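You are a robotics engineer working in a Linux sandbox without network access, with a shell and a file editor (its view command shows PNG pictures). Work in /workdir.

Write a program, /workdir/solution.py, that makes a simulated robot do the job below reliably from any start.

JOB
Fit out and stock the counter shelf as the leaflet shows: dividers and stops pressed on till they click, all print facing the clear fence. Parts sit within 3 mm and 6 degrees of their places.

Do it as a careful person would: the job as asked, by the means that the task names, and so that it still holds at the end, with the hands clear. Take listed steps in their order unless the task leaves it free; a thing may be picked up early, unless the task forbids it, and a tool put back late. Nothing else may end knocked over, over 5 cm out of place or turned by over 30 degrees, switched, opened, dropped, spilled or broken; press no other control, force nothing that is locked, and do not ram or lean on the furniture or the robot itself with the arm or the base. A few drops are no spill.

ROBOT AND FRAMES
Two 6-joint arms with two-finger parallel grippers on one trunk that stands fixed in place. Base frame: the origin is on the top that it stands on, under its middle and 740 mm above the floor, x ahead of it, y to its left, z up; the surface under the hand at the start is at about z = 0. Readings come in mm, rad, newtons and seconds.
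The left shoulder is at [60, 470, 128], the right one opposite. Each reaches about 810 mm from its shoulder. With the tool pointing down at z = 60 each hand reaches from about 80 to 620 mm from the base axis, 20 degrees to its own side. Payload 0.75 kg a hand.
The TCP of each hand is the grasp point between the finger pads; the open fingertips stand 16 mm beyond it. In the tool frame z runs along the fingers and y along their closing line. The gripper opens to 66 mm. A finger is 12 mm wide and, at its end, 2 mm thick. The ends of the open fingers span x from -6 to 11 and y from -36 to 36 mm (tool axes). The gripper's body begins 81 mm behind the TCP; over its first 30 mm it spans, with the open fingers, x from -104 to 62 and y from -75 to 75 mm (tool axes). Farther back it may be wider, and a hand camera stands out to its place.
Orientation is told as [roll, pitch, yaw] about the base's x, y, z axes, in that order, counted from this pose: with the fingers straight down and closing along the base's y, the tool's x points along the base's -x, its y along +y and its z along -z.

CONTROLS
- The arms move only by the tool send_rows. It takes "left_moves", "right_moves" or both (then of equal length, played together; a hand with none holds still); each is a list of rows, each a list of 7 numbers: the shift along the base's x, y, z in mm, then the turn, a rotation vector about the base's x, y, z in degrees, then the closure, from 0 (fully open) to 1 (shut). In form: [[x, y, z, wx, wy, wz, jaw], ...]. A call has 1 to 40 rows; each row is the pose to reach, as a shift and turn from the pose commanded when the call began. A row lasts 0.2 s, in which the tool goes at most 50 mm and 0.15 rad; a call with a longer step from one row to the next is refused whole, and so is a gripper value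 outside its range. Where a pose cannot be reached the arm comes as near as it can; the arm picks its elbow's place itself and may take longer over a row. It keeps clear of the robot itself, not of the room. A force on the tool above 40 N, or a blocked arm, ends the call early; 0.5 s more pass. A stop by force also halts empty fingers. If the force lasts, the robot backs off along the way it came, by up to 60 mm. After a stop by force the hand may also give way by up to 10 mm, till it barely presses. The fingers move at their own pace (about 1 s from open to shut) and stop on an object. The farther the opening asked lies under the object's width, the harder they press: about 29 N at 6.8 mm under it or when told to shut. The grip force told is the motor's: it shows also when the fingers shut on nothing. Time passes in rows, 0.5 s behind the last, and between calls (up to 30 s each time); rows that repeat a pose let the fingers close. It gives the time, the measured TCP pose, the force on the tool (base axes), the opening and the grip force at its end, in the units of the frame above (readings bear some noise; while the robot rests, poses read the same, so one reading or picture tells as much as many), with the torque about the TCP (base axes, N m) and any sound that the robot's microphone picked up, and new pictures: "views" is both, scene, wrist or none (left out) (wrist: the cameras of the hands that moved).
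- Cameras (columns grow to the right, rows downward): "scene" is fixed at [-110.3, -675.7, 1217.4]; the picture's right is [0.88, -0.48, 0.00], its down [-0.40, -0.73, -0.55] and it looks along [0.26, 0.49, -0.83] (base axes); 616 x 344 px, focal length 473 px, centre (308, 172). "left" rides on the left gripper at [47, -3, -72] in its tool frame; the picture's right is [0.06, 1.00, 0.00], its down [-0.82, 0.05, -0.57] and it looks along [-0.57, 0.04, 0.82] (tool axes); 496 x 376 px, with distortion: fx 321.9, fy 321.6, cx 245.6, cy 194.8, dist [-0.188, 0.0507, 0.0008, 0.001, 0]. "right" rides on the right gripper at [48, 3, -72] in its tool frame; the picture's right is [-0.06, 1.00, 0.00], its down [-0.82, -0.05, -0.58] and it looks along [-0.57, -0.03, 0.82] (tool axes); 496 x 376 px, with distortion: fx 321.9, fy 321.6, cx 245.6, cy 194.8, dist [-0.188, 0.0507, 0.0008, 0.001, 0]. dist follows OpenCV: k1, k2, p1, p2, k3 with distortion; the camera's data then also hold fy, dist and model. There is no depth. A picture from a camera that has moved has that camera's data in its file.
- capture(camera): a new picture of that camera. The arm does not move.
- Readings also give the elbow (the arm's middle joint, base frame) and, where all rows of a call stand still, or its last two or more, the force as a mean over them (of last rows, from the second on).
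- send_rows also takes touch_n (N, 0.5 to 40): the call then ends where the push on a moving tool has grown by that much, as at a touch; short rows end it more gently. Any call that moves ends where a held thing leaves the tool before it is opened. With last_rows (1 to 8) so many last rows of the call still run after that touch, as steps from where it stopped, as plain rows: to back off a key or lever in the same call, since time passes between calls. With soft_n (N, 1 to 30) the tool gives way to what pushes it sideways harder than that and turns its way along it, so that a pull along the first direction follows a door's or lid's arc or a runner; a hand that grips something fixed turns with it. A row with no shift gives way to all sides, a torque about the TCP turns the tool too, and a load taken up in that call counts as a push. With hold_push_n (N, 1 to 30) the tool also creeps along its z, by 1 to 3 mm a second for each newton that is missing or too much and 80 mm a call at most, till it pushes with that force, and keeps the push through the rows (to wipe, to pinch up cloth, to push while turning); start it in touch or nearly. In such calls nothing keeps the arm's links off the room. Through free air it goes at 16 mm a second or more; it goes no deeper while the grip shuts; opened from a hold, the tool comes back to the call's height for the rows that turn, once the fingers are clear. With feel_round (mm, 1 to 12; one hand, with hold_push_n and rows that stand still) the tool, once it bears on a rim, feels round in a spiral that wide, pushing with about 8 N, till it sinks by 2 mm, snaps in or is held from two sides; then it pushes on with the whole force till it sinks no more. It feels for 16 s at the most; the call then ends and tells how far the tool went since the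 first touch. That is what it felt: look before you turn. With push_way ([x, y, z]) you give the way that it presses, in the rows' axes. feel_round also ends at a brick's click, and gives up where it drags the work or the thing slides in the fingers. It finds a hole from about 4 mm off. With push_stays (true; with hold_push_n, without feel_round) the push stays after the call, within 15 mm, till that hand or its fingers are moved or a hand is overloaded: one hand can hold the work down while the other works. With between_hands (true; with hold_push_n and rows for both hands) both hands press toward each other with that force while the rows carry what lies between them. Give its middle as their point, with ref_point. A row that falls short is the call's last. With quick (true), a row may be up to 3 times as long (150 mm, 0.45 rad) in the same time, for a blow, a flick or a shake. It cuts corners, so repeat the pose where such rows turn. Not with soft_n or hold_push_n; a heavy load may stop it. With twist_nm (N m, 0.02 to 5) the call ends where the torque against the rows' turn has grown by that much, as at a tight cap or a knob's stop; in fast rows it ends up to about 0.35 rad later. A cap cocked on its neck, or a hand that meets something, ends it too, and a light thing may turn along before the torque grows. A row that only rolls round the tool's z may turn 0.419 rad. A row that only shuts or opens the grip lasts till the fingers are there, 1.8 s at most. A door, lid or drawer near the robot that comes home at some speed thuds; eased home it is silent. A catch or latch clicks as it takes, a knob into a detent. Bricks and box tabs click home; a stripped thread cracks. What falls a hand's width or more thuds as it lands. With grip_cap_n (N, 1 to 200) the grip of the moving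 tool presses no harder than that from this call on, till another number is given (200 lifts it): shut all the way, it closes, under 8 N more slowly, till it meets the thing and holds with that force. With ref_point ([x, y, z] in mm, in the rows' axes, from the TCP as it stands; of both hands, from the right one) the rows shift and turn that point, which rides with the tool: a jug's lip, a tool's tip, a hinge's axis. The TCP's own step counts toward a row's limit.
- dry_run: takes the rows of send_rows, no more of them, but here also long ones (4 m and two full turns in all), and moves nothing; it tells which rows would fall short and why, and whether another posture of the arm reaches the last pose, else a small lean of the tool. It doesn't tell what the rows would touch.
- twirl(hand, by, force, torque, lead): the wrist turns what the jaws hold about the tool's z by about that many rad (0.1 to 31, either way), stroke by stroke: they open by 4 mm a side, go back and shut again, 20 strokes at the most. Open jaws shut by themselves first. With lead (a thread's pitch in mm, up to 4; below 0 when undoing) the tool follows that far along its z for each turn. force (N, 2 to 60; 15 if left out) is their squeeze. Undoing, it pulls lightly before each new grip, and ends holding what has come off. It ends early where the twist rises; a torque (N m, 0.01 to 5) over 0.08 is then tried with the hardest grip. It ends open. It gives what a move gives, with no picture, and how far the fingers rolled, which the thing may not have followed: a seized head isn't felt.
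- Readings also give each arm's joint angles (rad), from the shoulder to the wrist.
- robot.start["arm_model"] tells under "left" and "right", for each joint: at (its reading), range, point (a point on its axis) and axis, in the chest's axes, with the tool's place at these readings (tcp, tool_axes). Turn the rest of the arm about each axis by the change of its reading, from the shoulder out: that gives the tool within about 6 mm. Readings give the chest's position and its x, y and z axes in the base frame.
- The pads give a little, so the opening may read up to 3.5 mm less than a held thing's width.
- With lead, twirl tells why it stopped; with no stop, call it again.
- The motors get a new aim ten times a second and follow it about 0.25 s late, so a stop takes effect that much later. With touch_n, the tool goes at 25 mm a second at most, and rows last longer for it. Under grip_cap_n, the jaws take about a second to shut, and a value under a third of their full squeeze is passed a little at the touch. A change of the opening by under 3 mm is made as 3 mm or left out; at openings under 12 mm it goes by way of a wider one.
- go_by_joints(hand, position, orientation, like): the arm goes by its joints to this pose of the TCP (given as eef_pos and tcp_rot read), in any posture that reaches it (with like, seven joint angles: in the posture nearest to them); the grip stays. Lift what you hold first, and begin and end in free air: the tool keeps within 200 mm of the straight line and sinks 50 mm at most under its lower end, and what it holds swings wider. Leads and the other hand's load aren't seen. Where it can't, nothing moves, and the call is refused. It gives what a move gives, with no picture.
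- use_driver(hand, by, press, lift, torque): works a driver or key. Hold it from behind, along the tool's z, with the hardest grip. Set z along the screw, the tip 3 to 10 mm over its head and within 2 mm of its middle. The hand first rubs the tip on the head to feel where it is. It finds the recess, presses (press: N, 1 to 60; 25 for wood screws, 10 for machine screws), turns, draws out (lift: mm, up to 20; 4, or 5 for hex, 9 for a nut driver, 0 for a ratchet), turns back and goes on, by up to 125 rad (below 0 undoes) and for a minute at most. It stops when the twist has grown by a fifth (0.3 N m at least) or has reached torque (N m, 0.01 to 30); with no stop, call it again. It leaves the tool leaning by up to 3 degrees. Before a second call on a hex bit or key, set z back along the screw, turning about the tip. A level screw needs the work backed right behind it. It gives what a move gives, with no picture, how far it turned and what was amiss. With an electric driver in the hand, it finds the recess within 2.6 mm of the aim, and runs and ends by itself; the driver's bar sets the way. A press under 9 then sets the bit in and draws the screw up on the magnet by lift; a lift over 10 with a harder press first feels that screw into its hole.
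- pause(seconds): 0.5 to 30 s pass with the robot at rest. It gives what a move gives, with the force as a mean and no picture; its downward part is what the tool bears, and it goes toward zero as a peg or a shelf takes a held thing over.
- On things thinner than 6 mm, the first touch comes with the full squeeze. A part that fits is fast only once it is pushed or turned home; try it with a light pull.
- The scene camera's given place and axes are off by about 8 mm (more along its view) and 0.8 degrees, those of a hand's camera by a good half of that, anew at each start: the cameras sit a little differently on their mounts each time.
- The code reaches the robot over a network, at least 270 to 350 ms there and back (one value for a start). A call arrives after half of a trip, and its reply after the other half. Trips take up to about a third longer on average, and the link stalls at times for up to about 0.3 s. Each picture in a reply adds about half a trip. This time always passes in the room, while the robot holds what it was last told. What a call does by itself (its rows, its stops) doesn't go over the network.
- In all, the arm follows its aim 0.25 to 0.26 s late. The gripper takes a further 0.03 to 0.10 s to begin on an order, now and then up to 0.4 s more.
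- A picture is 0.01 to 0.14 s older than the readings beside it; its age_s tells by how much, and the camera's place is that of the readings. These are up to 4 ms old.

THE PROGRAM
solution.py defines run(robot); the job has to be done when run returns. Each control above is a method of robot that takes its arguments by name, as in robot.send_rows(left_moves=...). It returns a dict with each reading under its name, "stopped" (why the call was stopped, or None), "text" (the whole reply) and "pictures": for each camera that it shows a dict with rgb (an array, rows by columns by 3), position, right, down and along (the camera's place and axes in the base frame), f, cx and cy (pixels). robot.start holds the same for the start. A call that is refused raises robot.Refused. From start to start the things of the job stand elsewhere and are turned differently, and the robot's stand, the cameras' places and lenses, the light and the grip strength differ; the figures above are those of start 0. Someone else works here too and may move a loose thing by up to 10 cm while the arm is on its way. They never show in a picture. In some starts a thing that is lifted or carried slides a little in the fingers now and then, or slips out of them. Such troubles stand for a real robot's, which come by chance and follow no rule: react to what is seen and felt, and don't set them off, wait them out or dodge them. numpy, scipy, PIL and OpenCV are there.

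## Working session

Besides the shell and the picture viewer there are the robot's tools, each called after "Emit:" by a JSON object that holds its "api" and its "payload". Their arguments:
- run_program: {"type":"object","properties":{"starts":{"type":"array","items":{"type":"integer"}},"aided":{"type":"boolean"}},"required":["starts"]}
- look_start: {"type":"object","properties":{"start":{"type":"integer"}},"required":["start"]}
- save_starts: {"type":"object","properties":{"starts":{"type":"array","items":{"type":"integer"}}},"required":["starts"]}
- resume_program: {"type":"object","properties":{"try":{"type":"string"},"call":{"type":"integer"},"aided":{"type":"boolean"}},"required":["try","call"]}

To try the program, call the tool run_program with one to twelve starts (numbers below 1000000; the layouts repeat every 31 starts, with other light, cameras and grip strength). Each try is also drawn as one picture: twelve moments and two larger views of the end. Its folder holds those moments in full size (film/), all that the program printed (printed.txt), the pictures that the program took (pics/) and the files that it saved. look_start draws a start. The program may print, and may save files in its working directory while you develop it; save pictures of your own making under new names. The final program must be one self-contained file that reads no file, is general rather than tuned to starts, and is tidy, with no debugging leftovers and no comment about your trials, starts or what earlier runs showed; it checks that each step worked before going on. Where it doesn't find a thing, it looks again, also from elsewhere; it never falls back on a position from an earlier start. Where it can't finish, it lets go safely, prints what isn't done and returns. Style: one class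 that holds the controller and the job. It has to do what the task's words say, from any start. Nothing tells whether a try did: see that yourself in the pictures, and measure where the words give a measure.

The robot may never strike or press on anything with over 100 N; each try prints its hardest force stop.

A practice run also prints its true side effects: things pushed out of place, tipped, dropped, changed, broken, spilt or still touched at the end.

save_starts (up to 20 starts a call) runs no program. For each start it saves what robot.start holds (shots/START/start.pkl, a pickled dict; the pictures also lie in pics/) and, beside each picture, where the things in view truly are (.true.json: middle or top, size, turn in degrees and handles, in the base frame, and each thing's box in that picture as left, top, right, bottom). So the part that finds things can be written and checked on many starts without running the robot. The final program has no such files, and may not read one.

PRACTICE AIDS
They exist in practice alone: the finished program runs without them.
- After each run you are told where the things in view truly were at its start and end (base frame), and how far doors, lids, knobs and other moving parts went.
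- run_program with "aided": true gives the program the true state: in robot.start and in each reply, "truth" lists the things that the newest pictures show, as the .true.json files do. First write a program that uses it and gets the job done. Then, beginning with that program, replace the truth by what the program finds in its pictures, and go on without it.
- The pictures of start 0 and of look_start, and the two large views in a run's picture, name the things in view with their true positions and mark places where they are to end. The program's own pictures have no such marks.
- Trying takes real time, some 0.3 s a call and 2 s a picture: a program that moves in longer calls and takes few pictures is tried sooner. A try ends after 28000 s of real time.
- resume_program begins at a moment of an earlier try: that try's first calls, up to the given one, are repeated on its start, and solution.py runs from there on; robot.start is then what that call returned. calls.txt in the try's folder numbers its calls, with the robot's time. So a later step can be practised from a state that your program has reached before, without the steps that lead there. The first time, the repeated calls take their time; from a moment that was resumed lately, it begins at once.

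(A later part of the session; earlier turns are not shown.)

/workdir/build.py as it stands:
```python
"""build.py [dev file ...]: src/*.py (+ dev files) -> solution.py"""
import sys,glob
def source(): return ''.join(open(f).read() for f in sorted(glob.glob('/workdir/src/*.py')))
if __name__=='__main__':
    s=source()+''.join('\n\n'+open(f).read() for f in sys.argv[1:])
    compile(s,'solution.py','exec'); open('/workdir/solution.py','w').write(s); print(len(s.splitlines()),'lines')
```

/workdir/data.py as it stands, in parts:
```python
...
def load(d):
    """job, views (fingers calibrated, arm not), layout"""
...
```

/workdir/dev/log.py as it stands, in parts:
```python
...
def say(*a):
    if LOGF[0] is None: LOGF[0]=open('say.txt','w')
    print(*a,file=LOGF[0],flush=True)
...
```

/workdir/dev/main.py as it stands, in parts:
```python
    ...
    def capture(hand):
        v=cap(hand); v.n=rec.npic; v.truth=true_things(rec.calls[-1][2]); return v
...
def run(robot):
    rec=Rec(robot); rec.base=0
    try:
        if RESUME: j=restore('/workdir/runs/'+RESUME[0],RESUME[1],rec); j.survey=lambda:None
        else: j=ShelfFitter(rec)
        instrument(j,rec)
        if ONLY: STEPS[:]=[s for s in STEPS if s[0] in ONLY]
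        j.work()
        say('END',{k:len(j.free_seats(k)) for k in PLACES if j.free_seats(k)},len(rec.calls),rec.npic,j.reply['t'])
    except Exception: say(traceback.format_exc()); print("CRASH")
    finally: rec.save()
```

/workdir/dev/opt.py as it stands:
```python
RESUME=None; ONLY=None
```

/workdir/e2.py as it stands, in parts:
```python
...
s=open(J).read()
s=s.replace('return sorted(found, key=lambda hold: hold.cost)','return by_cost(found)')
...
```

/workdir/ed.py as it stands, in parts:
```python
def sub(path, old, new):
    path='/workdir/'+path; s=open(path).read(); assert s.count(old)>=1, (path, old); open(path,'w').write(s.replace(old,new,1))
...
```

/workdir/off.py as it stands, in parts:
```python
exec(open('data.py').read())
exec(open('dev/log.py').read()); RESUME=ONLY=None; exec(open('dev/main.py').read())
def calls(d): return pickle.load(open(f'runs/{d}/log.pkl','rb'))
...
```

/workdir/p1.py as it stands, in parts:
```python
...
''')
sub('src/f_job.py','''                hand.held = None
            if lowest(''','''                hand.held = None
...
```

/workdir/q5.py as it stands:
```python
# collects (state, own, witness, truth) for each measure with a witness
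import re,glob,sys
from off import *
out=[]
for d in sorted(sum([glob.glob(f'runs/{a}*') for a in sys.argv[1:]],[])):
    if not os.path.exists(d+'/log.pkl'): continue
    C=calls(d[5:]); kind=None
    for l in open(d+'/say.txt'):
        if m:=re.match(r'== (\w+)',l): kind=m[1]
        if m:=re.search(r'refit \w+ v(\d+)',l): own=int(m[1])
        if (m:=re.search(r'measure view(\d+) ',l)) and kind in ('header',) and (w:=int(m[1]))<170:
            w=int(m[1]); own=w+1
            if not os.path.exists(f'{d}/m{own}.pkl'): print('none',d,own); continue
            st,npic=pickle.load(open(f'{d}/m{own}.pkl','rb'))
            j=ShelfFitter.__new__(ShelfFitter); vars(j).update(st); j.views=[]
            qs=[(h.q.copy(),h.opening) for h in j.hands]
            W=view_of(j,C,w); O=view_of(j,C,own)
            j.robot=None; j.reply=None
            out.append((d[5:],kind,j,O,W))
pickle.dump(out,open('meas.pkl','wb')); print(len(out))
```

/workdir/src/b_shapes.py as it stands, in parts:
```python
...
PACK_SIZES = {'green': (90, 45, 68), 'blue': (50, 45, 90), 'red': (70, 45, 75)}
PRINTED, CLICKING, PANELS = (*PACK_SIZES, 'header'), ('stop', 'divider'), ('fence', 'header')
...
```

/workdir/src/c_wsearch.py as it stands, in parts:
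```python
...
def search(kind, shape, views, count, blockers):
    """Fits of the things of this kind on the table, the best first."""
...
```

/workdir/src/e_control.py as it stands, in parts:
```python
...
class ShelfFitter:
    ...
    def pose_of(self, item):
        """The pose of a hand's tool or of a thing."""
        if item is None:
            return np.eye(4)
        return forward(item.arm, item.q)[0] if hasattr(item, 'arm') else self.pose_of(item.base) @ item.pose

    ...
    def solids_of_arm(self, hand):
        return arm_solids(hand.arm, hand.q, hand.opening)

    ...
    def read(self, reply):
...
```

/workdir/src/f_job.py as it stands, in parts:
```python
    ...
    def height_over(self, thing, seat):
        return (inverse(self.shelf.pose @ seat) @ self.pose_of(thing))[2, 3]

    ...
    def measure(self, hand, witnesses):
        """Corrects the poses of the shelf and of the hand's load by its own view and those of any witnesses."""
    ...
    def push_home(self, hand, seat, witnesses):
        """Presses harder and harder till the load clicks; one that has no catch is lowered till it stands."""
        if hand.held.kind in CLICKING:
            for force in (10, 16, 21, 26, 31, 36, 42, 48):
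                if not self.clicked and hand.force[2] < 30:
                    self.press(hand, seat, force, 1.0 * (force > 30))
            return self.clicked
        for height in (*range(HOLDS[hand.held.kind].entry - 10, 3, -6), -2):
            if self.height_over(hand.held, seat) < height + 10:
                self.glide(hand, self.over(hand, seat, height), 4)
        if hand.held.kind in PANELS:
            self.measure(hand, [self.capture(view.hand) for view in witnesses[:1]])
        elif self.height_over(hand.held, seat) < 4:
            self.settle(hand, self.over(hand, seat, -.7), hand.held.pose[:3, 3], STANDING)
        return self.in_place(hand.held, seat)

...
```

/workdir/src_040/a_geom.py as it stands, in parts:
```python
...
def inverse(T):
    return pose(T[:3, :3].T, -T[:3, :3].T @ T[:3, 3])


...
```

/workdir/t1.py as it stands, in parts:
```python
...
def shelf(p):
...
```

```bash
cd /workdir && cat > r11.py <<'E'
import re,glob,collections,sys,numpy as np
np.set_printoptions(precision=1,suppress=True,formatter={'float':lambda x:f'{x:5.1f}'})
X={'green':-78.6,'blue':10,'red':88.7}; R=[]; f=lambda s:np.array(s.split(),float)
for d in sorted(sum([glob.glob(f'runs/{a}*') for a in sys.argv[1:]],[])):
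    kind=None; pend=False
    for l in open(d+'/say.txt'):
        if m:=re.match(r'== (\w+)',l): kind=m[1]
        if kind not in X: continue
        if m:=re.search(r'measure view\d+ \[([^\]]*)\].*true \[([^\]]*)\]',l): me=f(m[1])-f(m[2])
        if m:=re.match(r' +(settle|glide) (\d+) \[([^\]]*)\].* F \[([^\]]*)\]',l): before=f(m[3]); F=f(m[4]); n=m[2]
        if 'push_home' in l and 'True' in l: pend=True
        if pend and (m:=re.search(r'sits_right.*-> (\w+) \[([^\]]*)\] true \[([^\]]*)\]',l)):
            pend=False; t=f(m[3])[:2]-(X[kind],-32.5); R.append(np.r_[me[:2],before[:2],f(m[2])[:2],t])
            if np.hypot(*t)>1.9 or m[1]=='False': print(d[5:],kind[:3],'merr',me[:2],'before',before,n,'F',F,'after',f(m[2])[:2],'true',t,m[1])
R=np.array(R); print(len(R))
def st(n,e): print(n,np.median(e,0),e.std(0))
st('meas err',R[:,:2]); st('before',R[:,2:4]); st('true',R[:,6:]); st('before-true',R[:,2:4]-R[:,6:]); st('after-true',R[:,4:6]-R[:,6:]); st('before-merr-true',R[:,2:4]-R[:,:2]-R[:,6:])
E
python3 r11.py 045 046 047
```

```text
046_start96 red merr [  0.3   0.1] before [ -0.3  -0.5   0.8] 2 F [  0.9   7.2   1.7] after [ -0.4  -1.3] true [ -0.8  -2.1] True
047_start100 gre merr [ -0.2  -0.3] before [ -0.9   1.2  -0.3] 8 F [ -1.0  -2.4  11.1] after [ -0.9   0.9] true [ -1.4   1.5] True
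047_start101 blu merr [  1.0  -0.1] before [ -1.9   0.4   4.4] 1 F [ -1.7  -4.0  14.9] after [ -1.9   0.4] true [  4.0   0.5] False
047_start102 blu merr [  0.9   0.9] before [  0.1   0.7  -0.5] 8 F [  2.9   0.5  10.5] after [ -0.7  -2.3] true [ -1.0  -4.5] False
047_start103 gre merr [  0.3   0.8] before [ -0.2  -0.6   0.6] 0 F [  0.1   0.9  -0.8] after [ -2.4   0.6] true [ -2.4  -0.1] False
047_start103 gre merr [ -1.3   1.4] before [  0.0   0.2  -0.5] 0 F [  0.8   1.4   6.2] after [  1.6  -0.2] true [  1.4  -1.3] True
047_start103 red merr [ -0.5   2.2] before [  0.9  -0.2  -0.3] 7 F [ -3.1  -0.5  14.3] after [  1.0  -3.2] true [  1.1  -1.9] False
047_start105 red merr [ -0.2   0.0] before [ -0.6   0.5  -0.4] 7 F [ -2.7  -2.8  15.2] after [  0.2  -2.6] true [  0.3  -2.2] False
047_start105 red merr [  0.4   0.5] before [ -0.8  -0.6  -0.2] 0 F [  0.8   1.5   9.4] after [ -1.3  -2.3] true [ -1.5  -1.0] False
047_start106 red merr [  0.3  -3.1] before [  0.8  -0.1  -0.6] 8 F [  0.3  -6.0   7.6] after [  0.8   2.2] true [  0.9   3.2] True
047_start108 gre merr [ -0.3   0.7] before [  1.2  -0.4   0.0] 5 F [  3.3  -1.4  14.2] after [  1.1  -1.3] true [  1.7  -1.5] True
047_start99 gre merr [ -0.2  -0.1] before [  0.7  -0.4   0.1] 0 F [ -0.1  -2.1  -2.6] after [  1.1   0.2] true [  1.9  -0.9] True
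78
meas err [  0.1   0.1] [  0.5   0.7]
before [  0.0  -0.2] [  0.6   0.5]
true [  0.0  -0.3] [  0.9   1.0]
before-true [  0.2   0.1] [  1.0   1.0]
after-true [  0.1  -0.1] [  0.8   0.7]
before-merr-true [ -0.0  -0.0] [  1.0   0.8]
```

```bash
cd /workdir && cat > e.py <<'E'
exec(open('ed.py').read())
sub('src/f_job.py','''        if hand.held.kind in PANELS:
            self.measure(hand, [self.capture(view.hand) for view in witnesses[:1]])
        elif self.height_over(hand.held, seat) < 4:
''','''        self.measure(hand, [self.capture(view.hand) for view in witnesses[:1]])
        if hand.held.kind in PACK_SIZES and self.height_over(hand.held, seat) < 4:
''')
sub('dev/main.py',"len(rec.calls),rec.npic,j.reply['t'])","len(rec.calls),rec.npic,j.reply['t'],__import__('resource').getrusage(0).ru_maxrss//1024,'MB')")
E
python3 e.py; ./mk.sh None None; python3 q5.py 047 ; python3 - <<'E'
import os; os.chdir('/workdir')
exec(open('off.py').read())
M=pickle.load(open('meas.pkl','rb'))
d,kind,j,O,W=M[0]; h=O.hand; j.capture=lambda hand:O; W.others=j.solids_of_arm(h); j.measure(h,[W,Record(**vars(W))]); print('ok',(inverse(j.shelf.pose)@j.pose_of(h.held))[:3,3])
E
rm -rf runs/00[6-9]_* runs/01* runs/02*; du -sh runs
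```

```text
2468 lines
27
ok [ 1.8 68.9 48.9]
15G	runs
```

Emit:
{"api": "run_program", "payload": {"starts": [98,107,109,103,105,110,111,112,113,114,115,116], "aided": true}}

```text
start 98: the program ran to its end; ended at 1975 s after 883 calls; force stops 0; side effects: none; picture: runs/048_start98/film.png
truly, at the start (base frame, mm): counter shelf middle [217.0, -178.0, 19.0], turned -144.0 degrees; front fence middle [427.0, -311.0, 25.0], turned -92.0 degrees; header board middle [475.0, -313.0, 76.0], turned -92.0 degrees; dish bar pack middle [341.0, -405.0, 34.0], turned 71.0 degrees; freshener pack middle [201.0, -405.0, 45.0], turned 14.0 degrees; rose soap pack middle [337.0, -614.0, 38.0], turned -142.0 degrees; lane divider middle [294.0, 8.0, 28.0], turned -88.0 degrees; lane divider middle [286.0, 48.0, 28.0], turned -96.0 degrees; lane divider middle [283.0, 102.0, 28.0], turned -92.0 degrees; lane divider middle [228.0, 145.0, 28.0], turned -104.0 degrees; back stop middle [426.0, 180.0, 6.0], turned -30.0 degrees; back stop middle [437.0, -95.0, 6.0], turned 40.0 degrees; back stop middle [424.0, 78.0, 6.0], turned -90.0 degrees; panel holder middle [451.0, -312.0, 13.0], turned -92.0 degrees; figure three tile middle [395.0, 293.0, 35.0], turned -90.0 degrees; figure four tile middle [325.0, 317.0, 35.0], turned -90.0 degrees
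truly, at the end (base frame, mm): counter shelf middle [217.0, -178.0, 19.0], turned -144.0 degrees; front fence middle [188.0, -128.0, 35.0], turned -144.0 degrees; header board middle [474.0, -311.0, 76.0], turned -93.0 degrees; dish bar pack middle [341.0, -405.0, 34.0], turned 71.0 degrees; freshener pack middle [201.0, -405.0, 45.0], turned 14.0 degrees; rose soap pack middle [337.0, -614.0, 38.0], turned -142.0 degrees; lane divider middle [110.0, -257.0, 46.0], turned 36.0 degrees; lane divider middle [182.0, -204.0, 46.0], turned 36.0 degrees; lane divider middle [237.0, -164.0, 46.0], turned 36.0 degrees; lane divider middle [324.0, -99.0, 46.0], turned 36.0 degrees; back stop middle [146.0, -231.0, 39.0], turned -144.0 degrees; back stop middle [281.0, -132.0, 39.0], turned -143.0 degrees; back stop middle [209.0, -184.0, 39.0], turned -143.0 degrees; figure seven tile middle [395.0, 437.0, 35.0], turned -90.0 degrees; rupee tile middle [325.0, 413.0, 35.0], turned -90.0 degrees; figure nine tile middle [395.0, 389.0, 35.0], turned -90.0 degrees
Trouble: the fence does not go home.
Trouble: the fence does not go home.
Trouble: the fence has left the fingers.
Trouble: the fingers missed the fence.
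Trouble: the fence is not where it was.
Trouble: a fence was not found.
Trouble: a fence was not found.
Trouble: a fence was not found.
Trouble: the fingers missed the fence.
Trouble: the fingers missed the fence.
Trouble: the fingers missed the fence.
Trouble: there is no way to bring the fence to its place.
Not done: 1 x fence, 1 x green, 1 x blue, 1 x red, 1 x header.

start 107: the program ran to its end; ended at 1590 s after 856 calls; force stops 0; side effects: none; picture: runs/048_start107/film.png
truly, at the start (base frame, mm): counter shelf middle [234.0, 12.0, 19.0], turned 36.0 degrees; front fence middle [442.0, -234.0, 25.0], turned -94.0 degrees; header board middle [490.0, -238.0, 76.0], turned -94.0 degrees; dish bar pack middle [210.0, -410.0, 34.0], turned 20.0 degrees; freshener pack middle [632.0, -182.0, 45.0], turned -23.0 degrees; rose soap pack middle [273.0, -224.0, 38.0], turned 15.0 degrees; lane divider middle [301.0, 208.0, 28.0], turned -91.0 degrees; lane divider middle [307.0, 254.0, 28.0], turned -83.0 degrees; lane divider middle [296.0, 306.0, 28.0], turned -93.0 degrees; lane divider middle [356.0, 371.0, 28.0], turned -64.0 degrees; back stop middle [404.0, 275.0, 6.0], turned -180.0 degrees; back stop middle [484.0, 347.0, 6.0], turned -29.0 degrees; back stop middle [439.0, 116.0, 6.0], turned -16.0 degrees; figure three tile middle [395.0, 493.0, 35.0], turned -90.0 degrees; panel holder middle [466.0, -236.0, 13.0], turned -94.0 degrees; figure four tile middle [325.0, 517.0, 35.0], turned -90.0 degrees
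truly, at the end (base frame, mm): counter shelf middle [234.0, 12.0, 19.0], turned 36.0 degrees; front fence middle [271.0, -41.0, 35.0], turned -144.0 degrees; header board middle [195.0, 65.0, 86.0], turned 36.0 degrees; dish bar pack middle [189.0, -61.0, 52.0], turned 36.0 degrees; freshener pack middle [261.0, -9.0, 63.0], turned 36.0 degrees; rose soap pack middle [324.0, 37.0, 56.0], turned 36.0 degrees; lane divider middle [126.0, -66.0, 46.0], turned -144.0 degrees; lane divider middle [342.0, 90.0, 46.0], turned -144.0 degrees; lane divider middle [270.0, 38.0, 46.0], turned 36.0 degrees; lane divider middle [214.0, -3.0, 46.0], turned -144.0 degrees; back stop middle [242.0, 18.0, 39.0], turned 36.0 degrees; back stop middle [305.0, 64.0, 39.0], turned 36.0 degrees; figure four tile middle [325.0, 517.0, 35.0], turned -90.0 degrees; figure five tile middle [325.0, 565.0, 35.0], turned -90.0 degrees; figure three tile middle [395.0, 493.0, 35.0], turned -90.0 degrees; figure one tile middle [395.0, 541.0, 35.0], turned -90.0 degrees
Trouble: the held header is not seen.
The shelf is fitted out and stocked.

start 109: the program ran to its end; ended at 1573 s after 795 calls; force stops 0; side effects: none; picture: runs/048_start109/film.png
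truly, at the start (base frame, mm): counter shelf middle [262.0, 4.0, 19.0], turned -136.0 degrees; front fence middle [456.0, -190.0, 25.0], turned -90.0 degrees; header board middle [504.0, -190.0, 76.0], turned -90.0 degrees; dish bar pack middle [394.0, -331.0, 34.0], turned -78.0 degrees; freshener pack middle [302.0, -240.0, 45.0], turned 14.0 degrees; rose soap pack middle [271.0, -337.0, 38.0], turned 104.0 degrees; lane divider middle [253.0, 194.0, 28.0], turned -95.0 degrees; lane divider middle [208.0, 256.0, 28.0], turned -87.0 degrees; lane divider middle [308.0, 301.0, 28.0], turned -84.0 degrees; lane divider middle [214.0, 360.0, 28.0], turned -81.0 degrees; back stop middle [465.0, 120.0, 6.0], turned 39.0 degrees; back stop middle [495.0, 38.0, 6.0], turned -122.0 degrees; back stop middle [399.0, 221.0, 6.0], turned -120.0 degrees; panel holder middle [480.0, -190.0, 13.0], turned -90.0 degrees; counter shelf leaflet middle [650.0, 185.0, 133.0], turned -91.0 degrees; figure three tile middle [395.0, 493.0, 35.0], turned -90.0 degrees
truly, at the end (base frame, mm): counter shelf middle [262.0, 4.0, 19.0], turned -136.0 degrees; front fence middle [218.0, 50.0, 35.0], turned 44.0 degrees; header board middle [306.0, -42.0, 86.0], turned -136.0 degrees; dish bar pack middle [296.0, 83.0, 52.0], turned -136.0 degrees; freshener pack middle [232.0, 21.0, 63.0], turned -136.0 degrees; rose soap pack middle [176.0, -34.0, 56.0], turned -137.0 degrees; lane divider middle [358.0, 96.0, 46.0], turned 44.0 degrees; lane divider middle [230.0, -27.0, 46.0], turned -137.0 degrees; lane divider middle [166.0, -88.0, 46.0], turned -136.0 degrees; lane divider middle [280.0, 21.0, 46.0], turned -136.0 degrees; back stop middle [198.0, -58.0, 39.0], turned -136.0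 degrees; back stop middle [255.0, -3.0, 39.0], turned -135.0 degrees; back stop middle [319.0, 58.0, 39.0], turned -136.0 degrees; figure four tile middle [325.0, 517.0, 35.0], turned -90.0 degrees; figure five tile middle [325.0, 565.0, 35.0], turned -90.0 degrees; figure one tile middle [395.0, 541.0, 35.0], turned -90.0 degrees
Trouble: the green is not where it was.
The shelf is fitted out and stocked.

start 103: the program ran to its end; ended at 1470 s after 769 calls; force stops 0; side effects: none; picture: runs/048_start103/film.png
truly, at the start (base frame, mm): counter shelf middle [203.0, -99.0, 19.0], turned 108.0 degrees; front fence middle [472.0, -288.0, 25.0], turned -88.0 degrees; header board middle [520.0, -287.0, 76.0], turned -88.0 degrees; dish bar pack middle [394.0, -102.0, 34.0], turned -99.0 degrees; freshener pack middle [102.0, -312.0, 45.0], turned -3.0 degrees; rose soap pack middle [300.0, -381.0, 38.0], turned 63.0 degrees; lane divider middle [404.0, 22.0, 28.0], turned -63.0 degrees; lane divider middle [218.0, 130.0, 28.0], turned -109.0 degrees; lane divider middle [362.0, 170.0, 28.0], turned -126.0 degrees; lane divider middle [280.0, 266.0, 28.0], turned -98.0 degrees; back stop middle [497.0, 196.0, 6.0], turned 89.0 degrees; back stop middle [485.0, 269.0, 6.0], turned -28.0 degrees; back stop middle [405.0, 256.0, 6.0], turned 170.0 degrees; panel holder middle [496.0, -288.0, 13.0], turned -88.0 degrees; figure three tile middle [395.0, 393.0, 35.0], turned -90.0 degrees; figure four tile middle [325.0, 417.0, 35.0], turned -90.0 degrees
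truly, at the end (base frame, mm): counter shelf middle [203.0, -99.0, 19.0], turned 108.0 degrees; front fence middle [264.0, -79.0, 35.0], turned -72.0 degrees; header board middle [138.0, -120.0, 86.0], turned 108.0 degrees; dish bar pack middle [259.0, -163.0, 52.0], turned 108.0 degrees; freshener pack middle [231.0, -79.0, 63.0], turned 108.0 degrees; rose soap pack middle [208.0, -5.0, 56.0], turned 108.0 degrees; lane divider middle [211.0, -122.0, 46.0], turned 108.0 degrees; lane divider middle [162.0, 27.0, 46.0], turned 108.0 degrees; lane divider middle [189.0, -57.0, 46.0], turned 108.0 degrees; lane divider middle [244.0, -225.0, 46.0], turned -72.0 degrees; back stop middle [227.0, -174.0, 39.0], turned 109.0 degrees; back stop middle [175.0, -15.0, 39.0], turned -72.0 degrees; back stop middle [199.0, -90.0, 39.0], turned 109.0 degrees; rupee tile middle [325.0, 513.0, 35.0], turned -90.0 degrees; figure five tile middle [325.0, 465.0, 35.0], turned -90.0 degrees; figure nine tile middle [395.0, 489.0, 35.0], turned -90.0 degrees
Trouble: the red does not sit right.
The shelf is fitted out and stocked.

start 105: the program ran to its end; ended at 1528 s after 775 calls; force stops 0; side effects: none; picture: runs/048_start105/film.png
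truly, at the start (base frame, mm): counter shelf middle [170.0, -20.0, 19.0], turned 98.0 degrees; front fence middle [450.0, -154.0, 25.0], turned -90.0 degrees; header board middle [498.0, -154.0, 76.0], turned -90.0 degrees; dish bar pack middle [335.0, -121.0, 34.0], turned 85.0 degrees; freshener pack middle [438.0, 51.0, 45.0], turned -112.0 degrees; rose soap pack middle [153.0, -250.0, 38.0], turned 37.0 degrees; lane divider middle [387.0, 141.0, 28.0], turned -118.0 degrees; lane divider middle [314.0, 246.0, 28.0], turned -91.0 degrees; lane divider middle [229.0, 192.0, 28.0], turned -89.0 degrees; lane divider middle [173.0, 340.0, 28.0], turned -124.0 degrees; back stop middle [515.0, 43.0, 6.0], turned 107.0 degrees; back stop middle [326.0, 372.0, 6.0], turned -48.0 degrees; back stop middle [485.0, 142.0, 6.0], turned 45.0 degrees; panel holder middle [474.0, -154.0, 13.0], turned -90.0 degrees; figure three tile middle [395.0, 493.0, 35.0], turned -90.0 degrees; figure four tile middle [325.0, 517.0, 35.0], turned -90.0 degrees
truly, at the end (base frame, mm): counter shelf middle [199.0, -27.0, 19.0], turned 100.0 degrees; front fence middle [261.0, -16.0, 35.0], turned -80.0 degrees; header board middle [133.0, -38.0, 86.0], turned 100.0 degrees; dish bar pack middle [243.0, -99.0, 52.0], turned 100.0 degrees; freshener pack middle [229.0, -10.0, 63.0], turned 100.0 degrees; rose soap pack middle [216.0, 66.0, 56.0], turned 100.0 degrees; lane divider middle [191.0, 17.0, 46.0], turned -81.0 degrees; lane divider middle [176.0, 104.0, 46.0], turned -80.0 degrees; lane divider middle [221.0, -158.0, 46.0], turned 100.0 degrees; lane divider middle [203.0, -51.0, 46.0], turned -80.0 degrees; back stop middle [211.0, -105.0, 39.0], turned 101.0 degrees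; back stop middle [183.0, 60.0, 39.0], turned -80.0 degrees; back stop middle [196.0, -17.0, 39.0], turned -81.0 degrees; figure four tile middle [325.0, 517.0, 35.0], turned -90.0 degrees; figure five tile middle [325.0, 565.0, 35.0], turned -90.0 degrees; figure three tile middle [395.0, 493.0, 35.0], turned -90.0 degrees
The shelf is fitted out and stocked.

start 110: the program ran to its end; ended at 1443 s after 748 calls; force stops 0; side effects: none; picture: runs/048_start110/film.png
truly, at the start (base frame, mm): counter shelf middle [245.0, -87.0, 19.0], turned -131.0 degrees; front fence middle [434.0, -301.0, 25.0], turned -90.0 degrees; header board middle [482.0, -301.0, 76.0], turned -90.0 degrees; dish bar pack middle [343.0, -297.0, 34.0], turned 170.0 degrees; freshener pack middle [493.0, -32.0, 45.0], turned 143.0 degrees; rose soap pack middle [353.0, -459.0, 38.0], turned -22.0 degrees; lane divider middle [286.0, 110.0, 28.0], turned -89.0 degrees; lane divider middle [252.0, 156.0, 28.0], turned -84.0 degrees; lane divider middle [252.0, 193.0, 28.0], turned -89.0 degrees; lane divider middle [329.0, 281.0, 28.0], turned -58.0 degrees; back stop middle [506.0, 45.0, 6.0], turned 15.0 degrees; back stop middle [501.0, 112.0, 6.0], turned 168.0 degrees; back stop middle [482.0, 186.0, 6.0], turned 78.0 degrees; figure three tile middle [395.0, 393.0, 35.0], turned -90.0 degrees; figure four tile middle [325.0, 417.0, 35.0], turned -90.0 degrees; figure one tile middle [395.0, 441.0, 35.0], turned -90.0 degrees
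truly, at the end (base frame, mm): counter shelf middle [245.0, -87.0, 19.0], turned -130.0 degrees; front fence middle [197.0, -45.0, 35.0], turned -130.0 degrees; header board middle [295.0, -130.0, 86.0], turned -130.0 degrees; dish bar pack middle [271.0, -7.0, 52.0], turned -130.0 degrees; freshener pack middle [213.0, -72.0, 63.0], turned -131.0 degrees; rose soap pack middle [163.0, -133.0, 56.0], turned -130.0 degrees; lane divider middle [159.0, -188.0, 46.0], turned -130.0 degrees; lane divider middle [331.0, 14.0, 46.0], turned -130.0 degrees; lane divider middle [261.0, -68.0, 46.0], turned -131.0 degrees; lane divider middle [216.0, -121.0, 46.0], turned -130.0 degrees; back stop middle [297.0, -28.0, 39.0], turned 49.0 degrees; back stop middle [188.0, -155.0, 39.0], turned -130.0 degrees; rupee tile middle [325.0, 513.0, 35.0], turned -90.0 degrees; figure five tile middle [325.0, 465.0, 35.0], turned -90.0 degrees; figure seven tile middle [395.0, 537.0, 35.0], turned -90.0 degrees; figure nine tile middle [395.0, 489.0, 35.0], turned -90.0 degrees
The shelf is fitted out and stocked.

start 111: the program ran to its end; ended at 1389 s after 760 calls; force stops 0; side effects: none; picture: runs/048_start111/film.png
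truly, at the start (base frame, mm): counter shelf middle [260.0, 0.0, 19.0], turned -90.0 degrees; front fence middle [398.0, -190.0, 25.0], turned -97.0 degrees; header board middle [445.0, -196.0, 76.0], turned -97.0 degrees; dish bar pack middle [284.0, -221.0, 34.0], turned -170.0 degrees; freshener pack middle [140.0, -222.0, 45.0], turned 179.0 degrees; rose soap pack middle [215.0, -302.0, 38.0], turned -92.0 degrees; lane divider middle [134.0, 204.0, 28.0], turned -83.0 degrees; lane divider middle [204.0, 250.0, 28.0], turned -83.0 degrees; lane divider middle [307.0, 305.0, 28.0], turned -95.0 degrees; lane divider middle [162.0, 336.0, 28.0], turned -79.0 degrees; back stop middle [309.0, 247.0, 6.0], turned -144.0 degrees; back stop middle [232.0, 192.0, 6.0], turned 86.0 degrees; back stop middle [287.0, 365.0, 6.0], turned -57.0 degrees; figure three tile middle [345.0, 493.0, 35.0], turned -90.0 degrees; counter shelf leaflet middle [509.0, 197.0, 133.0], turned -95.0 degrees; figure one tile middle [345.0, 541.0, 35.0], turned -90.0 degrees
truly, at the end (base frame, mm): counter shelf middle [260.0, 0.0, 19.0], turned -90.0 degrees; front fence middle [196.0, -1.0, 35.0], turned -90.0 degrees; header board middle [326.0, 0.0, 86.0], turned -90.0 degrees; dish bar pack middle [228.0, 79.0, 52.0], turned -90.0 degrees; freshener pack middle [227.0, -11.0, 63.0], turned -90.0 degrees; rose soap pack middle [227.0, -90.0, 56.0], turned -90.0 degrees; lane divider middle [260.0, -44.0, 46.0], turned -90.0 degrees; lane divider middle [260.0, -133.0, 46.0], turned 90.0 degrees; lane divider middle [260.0, 133.0, 46.0], turned 90.0 degrees; lane divider middle [260.0, 24.0, 46.0], turned -90.0 degrees; figure three tile middle [345.0, 493.0, 35.0], turned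 -90.0 degrees; figure one tile middle [345.0, 541.0, 35.0], turned -90.0 degrees; figure four tile middle [275.0, 517.0, 35.0], turned -90.0 degrees; figure nine tile middle [345.0, 589.0, 35.0], turned -90.0 degrees; figure five tile middle [275.0, 565.0, 35.0], turned -90.0 degrees; rupee tile middle [275.0, 613.0, 35.0], turned -90.0 degrees
The shelf is fitted out and stocked.

start 112: the program ran to its end; ended at 1333 s after 672 calls; force stops 0; side effects: none; picture: runs/048_start112/film.png
truly, at the start (base frame, mm): counter shelf middle [265.0, -8.0, 19.0], turned -16.0 degrees; front fence middle [469.0, -136.0, 25.0], turned -91.0 degrees; header board middle [517.0, -136.0, 76.0], turned -91.0 degrees; freshener pack middle [173.0, -174.0, 45.0], turned 174.0 degrees; rose soap pack middle [260.0, -353.0, 38.0], turned 86.0 degrees; lane divider middle [306.0, 186.0, 28.0], turned -73.0 degrees; lane divider middle [300.0, 247.0, 28.0], turned -75.0 degrees; lane divider middle [289.0, 305.0, 28.0], turned -93.0 degrees; lane divider middle [168.0, 339.0, 28.0], turned -121.0 degrees; back stop middle [176.0, 161.0, 6.0], turned -42.0 degrees; back stop middle [483.0, 83.0, 6.0], turned -137.0 degrees; back stop middle [484.0, 409.0, 6.0], turned 51.0 degrees; figure four tile middle [325.0, 517.0, 35.0], turned -90.0 degrees; figure three tile middle [395.0, 493.0, 35.0], turned -90.0 degrees; figure one tile middle [395.0, 541.0, 35.0], turned -90.0 degrees; figure five tile middle [325.0, 565.0, 35.0], turned -90.0 degrees
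truly, at the end (base frame, mm): counter shelf middle [265.0, -8.0, 19.0], turned -16.0 degrees; front fence middle [248.0, -70.0, 35.0], turned -16.0 degrees; header board middle [283.0, 55.0, 86.0], turned -16.0 degrees; dish bar pack middle [181.0, -18.0, 52.0], turned -16.0 degrees; freshener pack middle [265.0, -42.0, 63.0], turned -16.0 degrees; rose soap pack middle [343.0, -62.0, 56.0], turned -15.0 degrees; lane divider middle [393.0, -44.0, 46.0], turned 165.0 degrees; lane divider middle [137.0, 28.0, 46.0], turned -15.0 degrees; lane divider middle [242.0, -1.0, 46.0], turned 165.0 degrees; lane divider middle [308.0, -20.0, 46.0], turned 165.0 degrees; back stop middle [275.0, -10.0, 39.0], turned -15.0 degrees; figure four tile middle [325.0, 517.0, 35.0], turned -90.0 degrees; figure five tile middle [325.0, 565.0, 35.0], turned -90.0 degrees; figure three tile middle [395.0, 493.0, 35.0], turned -90.0 degrees; figure one tile middle [395.0, 541.0, 35.0], turned -90.0 degrees; rupee tile middle [325.0, 613.0, 35.0], turned -90.0 degrees
The shelf is fitted out and stocked.

start 113: the program ran to its end; ended at 1567 s after 802 calls; force stops 0; side effects: none; picture: runs/048_start113/film.png
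truly, at the start (base frame, mm): counter shelf middle [232.0, -112.0, 19.0], turned -14.0 degrees; front fence middle [456.0, -316.0, 25.0], turned -96.0 degrees; header board middle [503.0, -321.0, 76.0], turned -96.0 degrees; dish bar pack middle [159.0, -307.0, 34.0], turned 134.0 degrees; freshener pack middle [218.0, -413.0, 45.0], turned -153.0 degrees; rose soap pack middle [318.0, -284.0, 38.0], turned 147.0 degrees; lane divider middle [420.0, 98.0, 28.0], turned -119.0 degrees; lane divider middle [178.0, 155.0, 28.0], turned -84.0 degrees; lane divider middle [316.0, 200.0, 28.0], turned -77.0 degrees; lane divider middle [324.0, 251.0, 28.0], turned -81.0 degrees; back stop middle [217.0, 99.0, 6.0], turned -140.0 degrees; back stop middle [442.0, 214.0, 6.0], turned 134.0 degrees; back stop middle [327.0, 89.0, 6.0], turned -5.0 degrees; counter shelf leaflet middle [622.0, 104.0, 133.0], turned -85.0 degrees; figure three tile middle [395.0, 393.0, 35.0], turned -90.0 degrees; panel holder middle [480.0, -318.0, 13.0], turned -96.0 degrees
truly, at the end (base frame, mm): counter shelf middle [271.0, -95.0, 19.0], turned -14.0 degrees; header board middle [288.0, -31.0, 86.0], turned -14.0 degrees; dish bar pack middle [188.0, -107.0, 52.0], turned -14.0 degrees; freshener pack middle [274.0, -129.0, 63.0], turned -14.0 degrees; rose soap pack middle [349.0, -148.0, 56.0], turned -13.0 degrees; lane divider middle [143.0, -63.0, 46.0], turned -14.0 degrees; lane divider middle [400.0, -127.0, 46.0], turned -14.0 degrees; back stop middle [195.0, -75.0, 39.0], turned -14.0 degrees; rupee tile middle [325.0, 513.0, 35.0], turned -90.0 degrees; figure five tile middle [325.0, 465.0, 35.0], turned -90.0 degrees; figure seven tile middle [395.0, 537.0, 35.0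], turned -90.0 degrees; figure nine tile middle [395.0, 489.0, 35.0], turned -90.0 degrees; figure one tile middle [395.0, 441.0, 35.0], turned -90.0 degrees; figure four tile middle [325.0, 417.0, 35.0], turned -90.0 degrees; figure three tile middle [395.0, 393.0, 35.0], turned -90.0 degrees; figure holder middle [360.0, 465.0, 8.0], turned -90.0 degrees
Trouble: the red is not where it was.
The shelf is fitted out and stocked.

start 114: the program ran to its end; ended at 1589 s after 881 calls; force stops 0; side effects: none; picture: runs/048_start114/film.png
truly, at the start (base frame, mm): counter shelf middle [262.0, 30.0, 19.0], turned -157.0 degrees; front fence middle [459.0, -170.0, 25.0], turned -90.0 degrees; header board middle [507.0, -170.0, 76.0], turned -90.0 degrees; dish bar pack middle [208.0, -247.0, 34.0], turned 117.0 degrees; freshener pack middle [341.0, -155.0, 45.0], turned 82.0 degrees; rose soap pack middle [299.0, -363.0, 38.0], turned 62.0 degrees; lane divider middle [333.0, 194.0, 28.0], turned -100.0 degrees; lane divider middle [277.0, 248.0, 28.0], turned -92.0 degrees; lane divider middle [303.0, 296.0, 28.0], turned -86.0 degrees; lane divider middle [302.0, 376.0, 28.0], turned -110.0 degrees; back stop middle [401.0, 371.0, 6.0], turned -86.0 degrees; back stop middle [141.0, 208.0, 6.0], turned 43.0 degrees; panel holder middle [483.0, -170.0, 13.0], turned -90.0 degrees; figure four tile middle [325.0, 517.0, 35.0], turned -90.0 degrees; figure three tile middle [395.0, 493.0, 35.0], turned -90.0 degrees; figure one tile middle [395.0, 541.0, 35.0], turned -90.0 degrees
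truly, at the end (base frame, mm): counter shelf middle [262.0, 30.0, 19.0], turned -157.0 degrees; front fence middle [237.0, 89.0, 35.0], turned 23.0 degrees; header board middle [288.0, -31.0, 86.0], turned -157.0 degrees; dish bar pack middle [321.0, 91.0, 52.0], turned -157.0 degrees; freshener pack middle [240.0, 56.0, 63.0], turned -157.0 degrees; rose soap pack middle [168.0, 26.0, 56.0], turned -157.0 degrees; lane divider middle [139.0, -21.0, 46.0], turned 23.0 degrees; lane divider middle [385.0, 81.0, 46.0], turned 23.0 degrees; lane divider middle [284.0, 39.0, 46.0], turned -157.0 degrees; lane divider middle [221.0, 13.0, 46.0], turned -157.0 degrees; back stop middle [181.0, -5.0, 39.0], turned -157.0 degrees; back stop middle [335.0, 60.0, 39.0], turned 24.0 degrees; back stop middle [253.0, 25.0, 39.0], turned -157.0 degrees; figure four tile middle [325.0, 517.0, 35.0], turned -90.0 degrees; figure five tile middle [325.0, 565.0, 35.0], turned -90.0 degrees; figure one tile middle [395.0, 541.0, 35.0], turned -90.0 degrees
Trouble: the red does not sit right.
Trouble: the red does not sit right.
The shelf is fitted out and stocked.

start 115: the program ran to its end; ended at 1606 s after 856 calls; force stops 0; side effects: none; picture: runs/048_start115/film.png
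truly, at the start (base frame, mm): counter shelf middle [200.0, -92.0, 19.0], turned -93.0 degrees; front fence middle [446.0, -268.0, 25.0], turned -86.0 degrees; header board middle [493.0, -265.0, 76.0], turned -86.0 degrees; dish bar pack middle [352.0, -240.0, 34.0], turned 27.0 degrees; freshener pack middle [216.0, -413.0, 45.0], turned -177.0 degrees; rose soap pack middle [605.0, -302.0, 38.0], turned 127.0 degrees; lane divider middle [299.0, 94.0, 28.0], turned -100.0 degrees; lane divider middle [415.0, 172.0, 28.0], turned -125.0 degrees; lane divider middle [263.0, 147.0, 28.0], turned -87.0 degrees; lane divider middle [247.0, 277.0, 28.0], turned -62.0 degrees; back stop middle [482.0, 249.0, 6.0], turned 65.0 degrees; back stop middle [394.0, -64.0, 6.0], turned -137.0 degrees; back stop middle [492.0, 31.0, 6.0], turned 176.0 degrees; panel holder middle [470.0, -267.0, 13.0], turned -86.0 degrees; figure three tile middle [395.0, 393.0, 35.0], turned -90.0 degrees; figure four tile middle [325.0, 417.0, 35.0], turned -90.0 degrees
truly, at the end (base frame, mm): counter shelf middle [200.0, -92.0, 19.0], turned -93.0 degrees; front fence middle [136.0, -90.0, 35.0], turned -93.0 degrees; header board middle [266.0, -95.0, 86.0], turned -93.0 degrees; dish bar pack middle [173.0, -13.0, 52.0], turned -93.0 degrees; freshener pack middle [166.0, -101.0, 63.0], turned -92.0 degrees; rose soap pack middle [164.0, -179.0, 56.0], turned -93.0 degrees; lane divider middle [194.0, -225.0, 46.0], turned 87.0 degrees; lane divider middle [206.0, 41.0, 46.0], turned 87.0 degrees; lane divider middle [201.0, -68.0, 46.0], turned -93.0 degrees; lane divider middle [198.0, -136.0, 46.0], turned -92.0 degrees; back stop middle [200.0, -102.0, 39.0], turned 87.0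 degrees; back stop middle [204.0, -14.0, 39.0], turned 87.0 degrees; figure four tile middle [325.0, 417.0, 35.0], turned -90.0 degrees; figure one tile middle [395.0, 441.0, 35.0], turned -90.0 degrees; figure three tile middle [395.0, 393.0, 35.0], turned -90.0 degrees; figure holder middle [360.0, 465.0, 8.0], turned -90.0 degrees
Trouble: the left hand has not got through.
Trouble: the fingers missed the fence.
Trouble: the fingers missed the fence.
The shelf is fitted out and stocked.

start 116: the program ran to its end; ended at 1856 s after 826 calls; force stops 0; side effects: none; picture: runs/048_start116/film.png
truly, at the start (base frame, mm): counter shelf middle [229.0, 72.0, 19.0], turned -89.0 degrees; front fence middle [387.0, -144.0, 25.0], turned -90.0 degrees; header board middle [435.0, -143.0, 76.0], turned -90.0 degrees; dish bar pack middle [262.0, -145.0, 34.0], turned -48.0 degrees; freshener pack middle [47.0, -201.0, 45.0], turned -157.0 degrees; rose soap pack middle [250.0, -297.0, 38.0], turned 142.0 degrees; lane divider middle [188.0, 263.0, 28.0], turned -92.0 degrees; lane divider middle [334.0, 266.0, 28.0], turned -108.0 degrees; lane divider middle [311.0, 335.0, 28.0], turned -70.0 degrees; lane divider middle [245.0, 430.0, 28.0], turned -83.0 degrees; back stop middle [428.0, 42.0, 6.0], turned -11.0 degrees; back stop middle [363.0, 157.0, 6.0], turned 89.0 degrees; back stop middle [435.0, 254.0, 6.0], turned -120.0 degrees; figure three tile middle [345.0, 543.0, 35.0], turned -90.0 degrees; figure four tile middle [275.0, 567.0, 35.0], turned -90.0 degrees; figure one tile middle [345.0, 591.0, 35.0], turned -90.0 degrees
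truly, at the end (base frame, mm): counter shelf middle [229.0, 72.0, 19.0], turned -89.0 degrees; front fence middle [387.0, -142.0, 34.0], turned -89.0 degrees; header board middle [435.0, -143.0, 76.0], turned -90.0 degrees; dish bar pack middle [262.0, -145.0, 34.0], turned -48.0 degrees; freshener pack middle [47.0, -201.0, 45.0], turned -157.0 degrees; rose soap pack middle [245.0, -368.0, 38.0], turned 139.0 degrees; lane divider middle [231.0, -61.0, 46.0], turned -89.0 degrees; lane divider middle [227.0, 205.0, 46.0], turned 91.0 degrees; lane divider middle [229.0, 96.0, 46.0], turned -89.0 degrees; lane divider middle [230.0, 28.0, 46.0], turned -89.0 degrees; back stop middle [230.0, 62.0, 39.0], turned -89.0 degrees; back stop middle [229.0, 151.0, 39.0], turned 91.0 degrees; back stop middle [231.0, -17.0, 39.0], turned -89.0 degrees; figure three tile middle [345.0, 543.0, 35.0], turned -90.0 degrees; figure one tile middle [345.0, 591.0, 35.0], turned -90.0 degrees; figure four tile middle [275.0, 567.0, 35.0], turned -90.0 degrees
Trouble: the fence was not lifted.
Trouble: a fence was not found.
Trouble: a fence was not found.
Trouble: a fence was not found.
Trouble: a fence was not found.
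Trouble: the looks at the fence disagree.
Trouble: a fence was not found.
Trouble: a fence was not found.
Trouble: a fence was not found.
Trouble: there is no way to bring the fence to its place.
Trouble: a fence was not found.
Trouble: the looks at the fence disagree.
Not done: 1 x fence, 1 x green, 1 x blue, 1 x red, 1 x header.
```

```bash
cd /workdir && ls && wc -l src/*.py && cat dig.sh mk.sh && df -h . | tail -1
```

```text
acc.py
base.py
build.py
bundle.py
data.py
dev
dig.sh
dry_d.pkl
e.py
e1.py
e2.py
e3.py
e4.py
e5.py
e6.py
e7.py
e8.py
e9.py
ed.py
faces.pkl
h1.py
h2.py
meas.pkl
mk.sh
mont.py
o0.txt
o1.txt
off.py
p1.pkl
p1.py
p2.pkl
panels.pkl
pf.pkl
pf2.pkl
pics
q1.py
q2.py
q3.py
q4.py
q5.py
q6.py
q7.py
r1.py
r10.py
r11.py
r2.py
r3.py
r4.py
r5.py
r6.py
r7.py
r8.py
r9.py
runs
shelf_fit.py
shelfposes.pkl
shots
solution.py
src
src_027
src_034
src_035
src_040
start0
t1.py
t10.py
t11.py
t12.py
t13.py
t14.py
t15.py
t16.py
t17.py
t18.py
t19.py
t2.py
t20.py
t21.py
t22.py
t3.py
t4.py
t5.py
t6.py
t7.py
t8.py
t9.py
tr.py
track.pkl
u1.py
u2.py
u3.py
u4.py
u5.py
v
var1.py
view.py
vis.py
vis0.py
w1.py
w2.py
w3.py
w4.py
w5.py
x1.py
x2.py
x3.py
x4.py
x5.py
y1.py
y2.py
y3.py
y4.py
z1.py
z2.py
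z3.py
z4.py
z5.py
z6.py
z7.py
z8.py
   239 src/a_geom.py
   155 src/b_shapes.py
   200 src/c_vision.py
   204 src/c_wsearch.py
   130 src/c_xhunt.py
   188 src/d_paths.py
   263 src/d_plan.py
   390 src/e_control.py
   532 src/f_job.py
  2301 total
#!/bin/bash
# dig.sh RUN : digest
for d in /workdir/runs/$1*; do echo "## $(basename $d): $(grep -E '^plan' $d/say.txt | sed -E 's/plan\(([a-z]{2})[a-z]*\) -> way\(([0-9]+)\.[0-9] (.).*(meet|spot).*/\1:\3\2\4/; s/plan\(([a-z]{2})[a-z]*\) -> way\(([0-9]+)\.[0-9] (.).*/\1:\3\2/; s/meet/H/; s/spot/S/' | tr '\n' ' ')"
grep -E "TROUBLE|FAILED|END|Error|-> False|send .* False|hunt|DROP|pop" $d/say.txt | grep -v "search_again" | sed 's/^ *//; s/  */ /g; s/; the commanded pose is now the measured one//; s/np.float64//g; s/\.0,/,/g; s/\.0]/]/g' | cut -c1-${3:-150} | uniq | head -${2:-25}; done
#!/bin/bash
# mk.sh [RESUME tuple] [ONLY tuple]
cd /workdir; echo "RESUME=${1:-None}; ONLY=${2:-None}" > dev/opt.py; python3 build.py dev/log.py dev/opt.py dev/main.py $3
/dev/vda        252G   20G   62G  25% /
```

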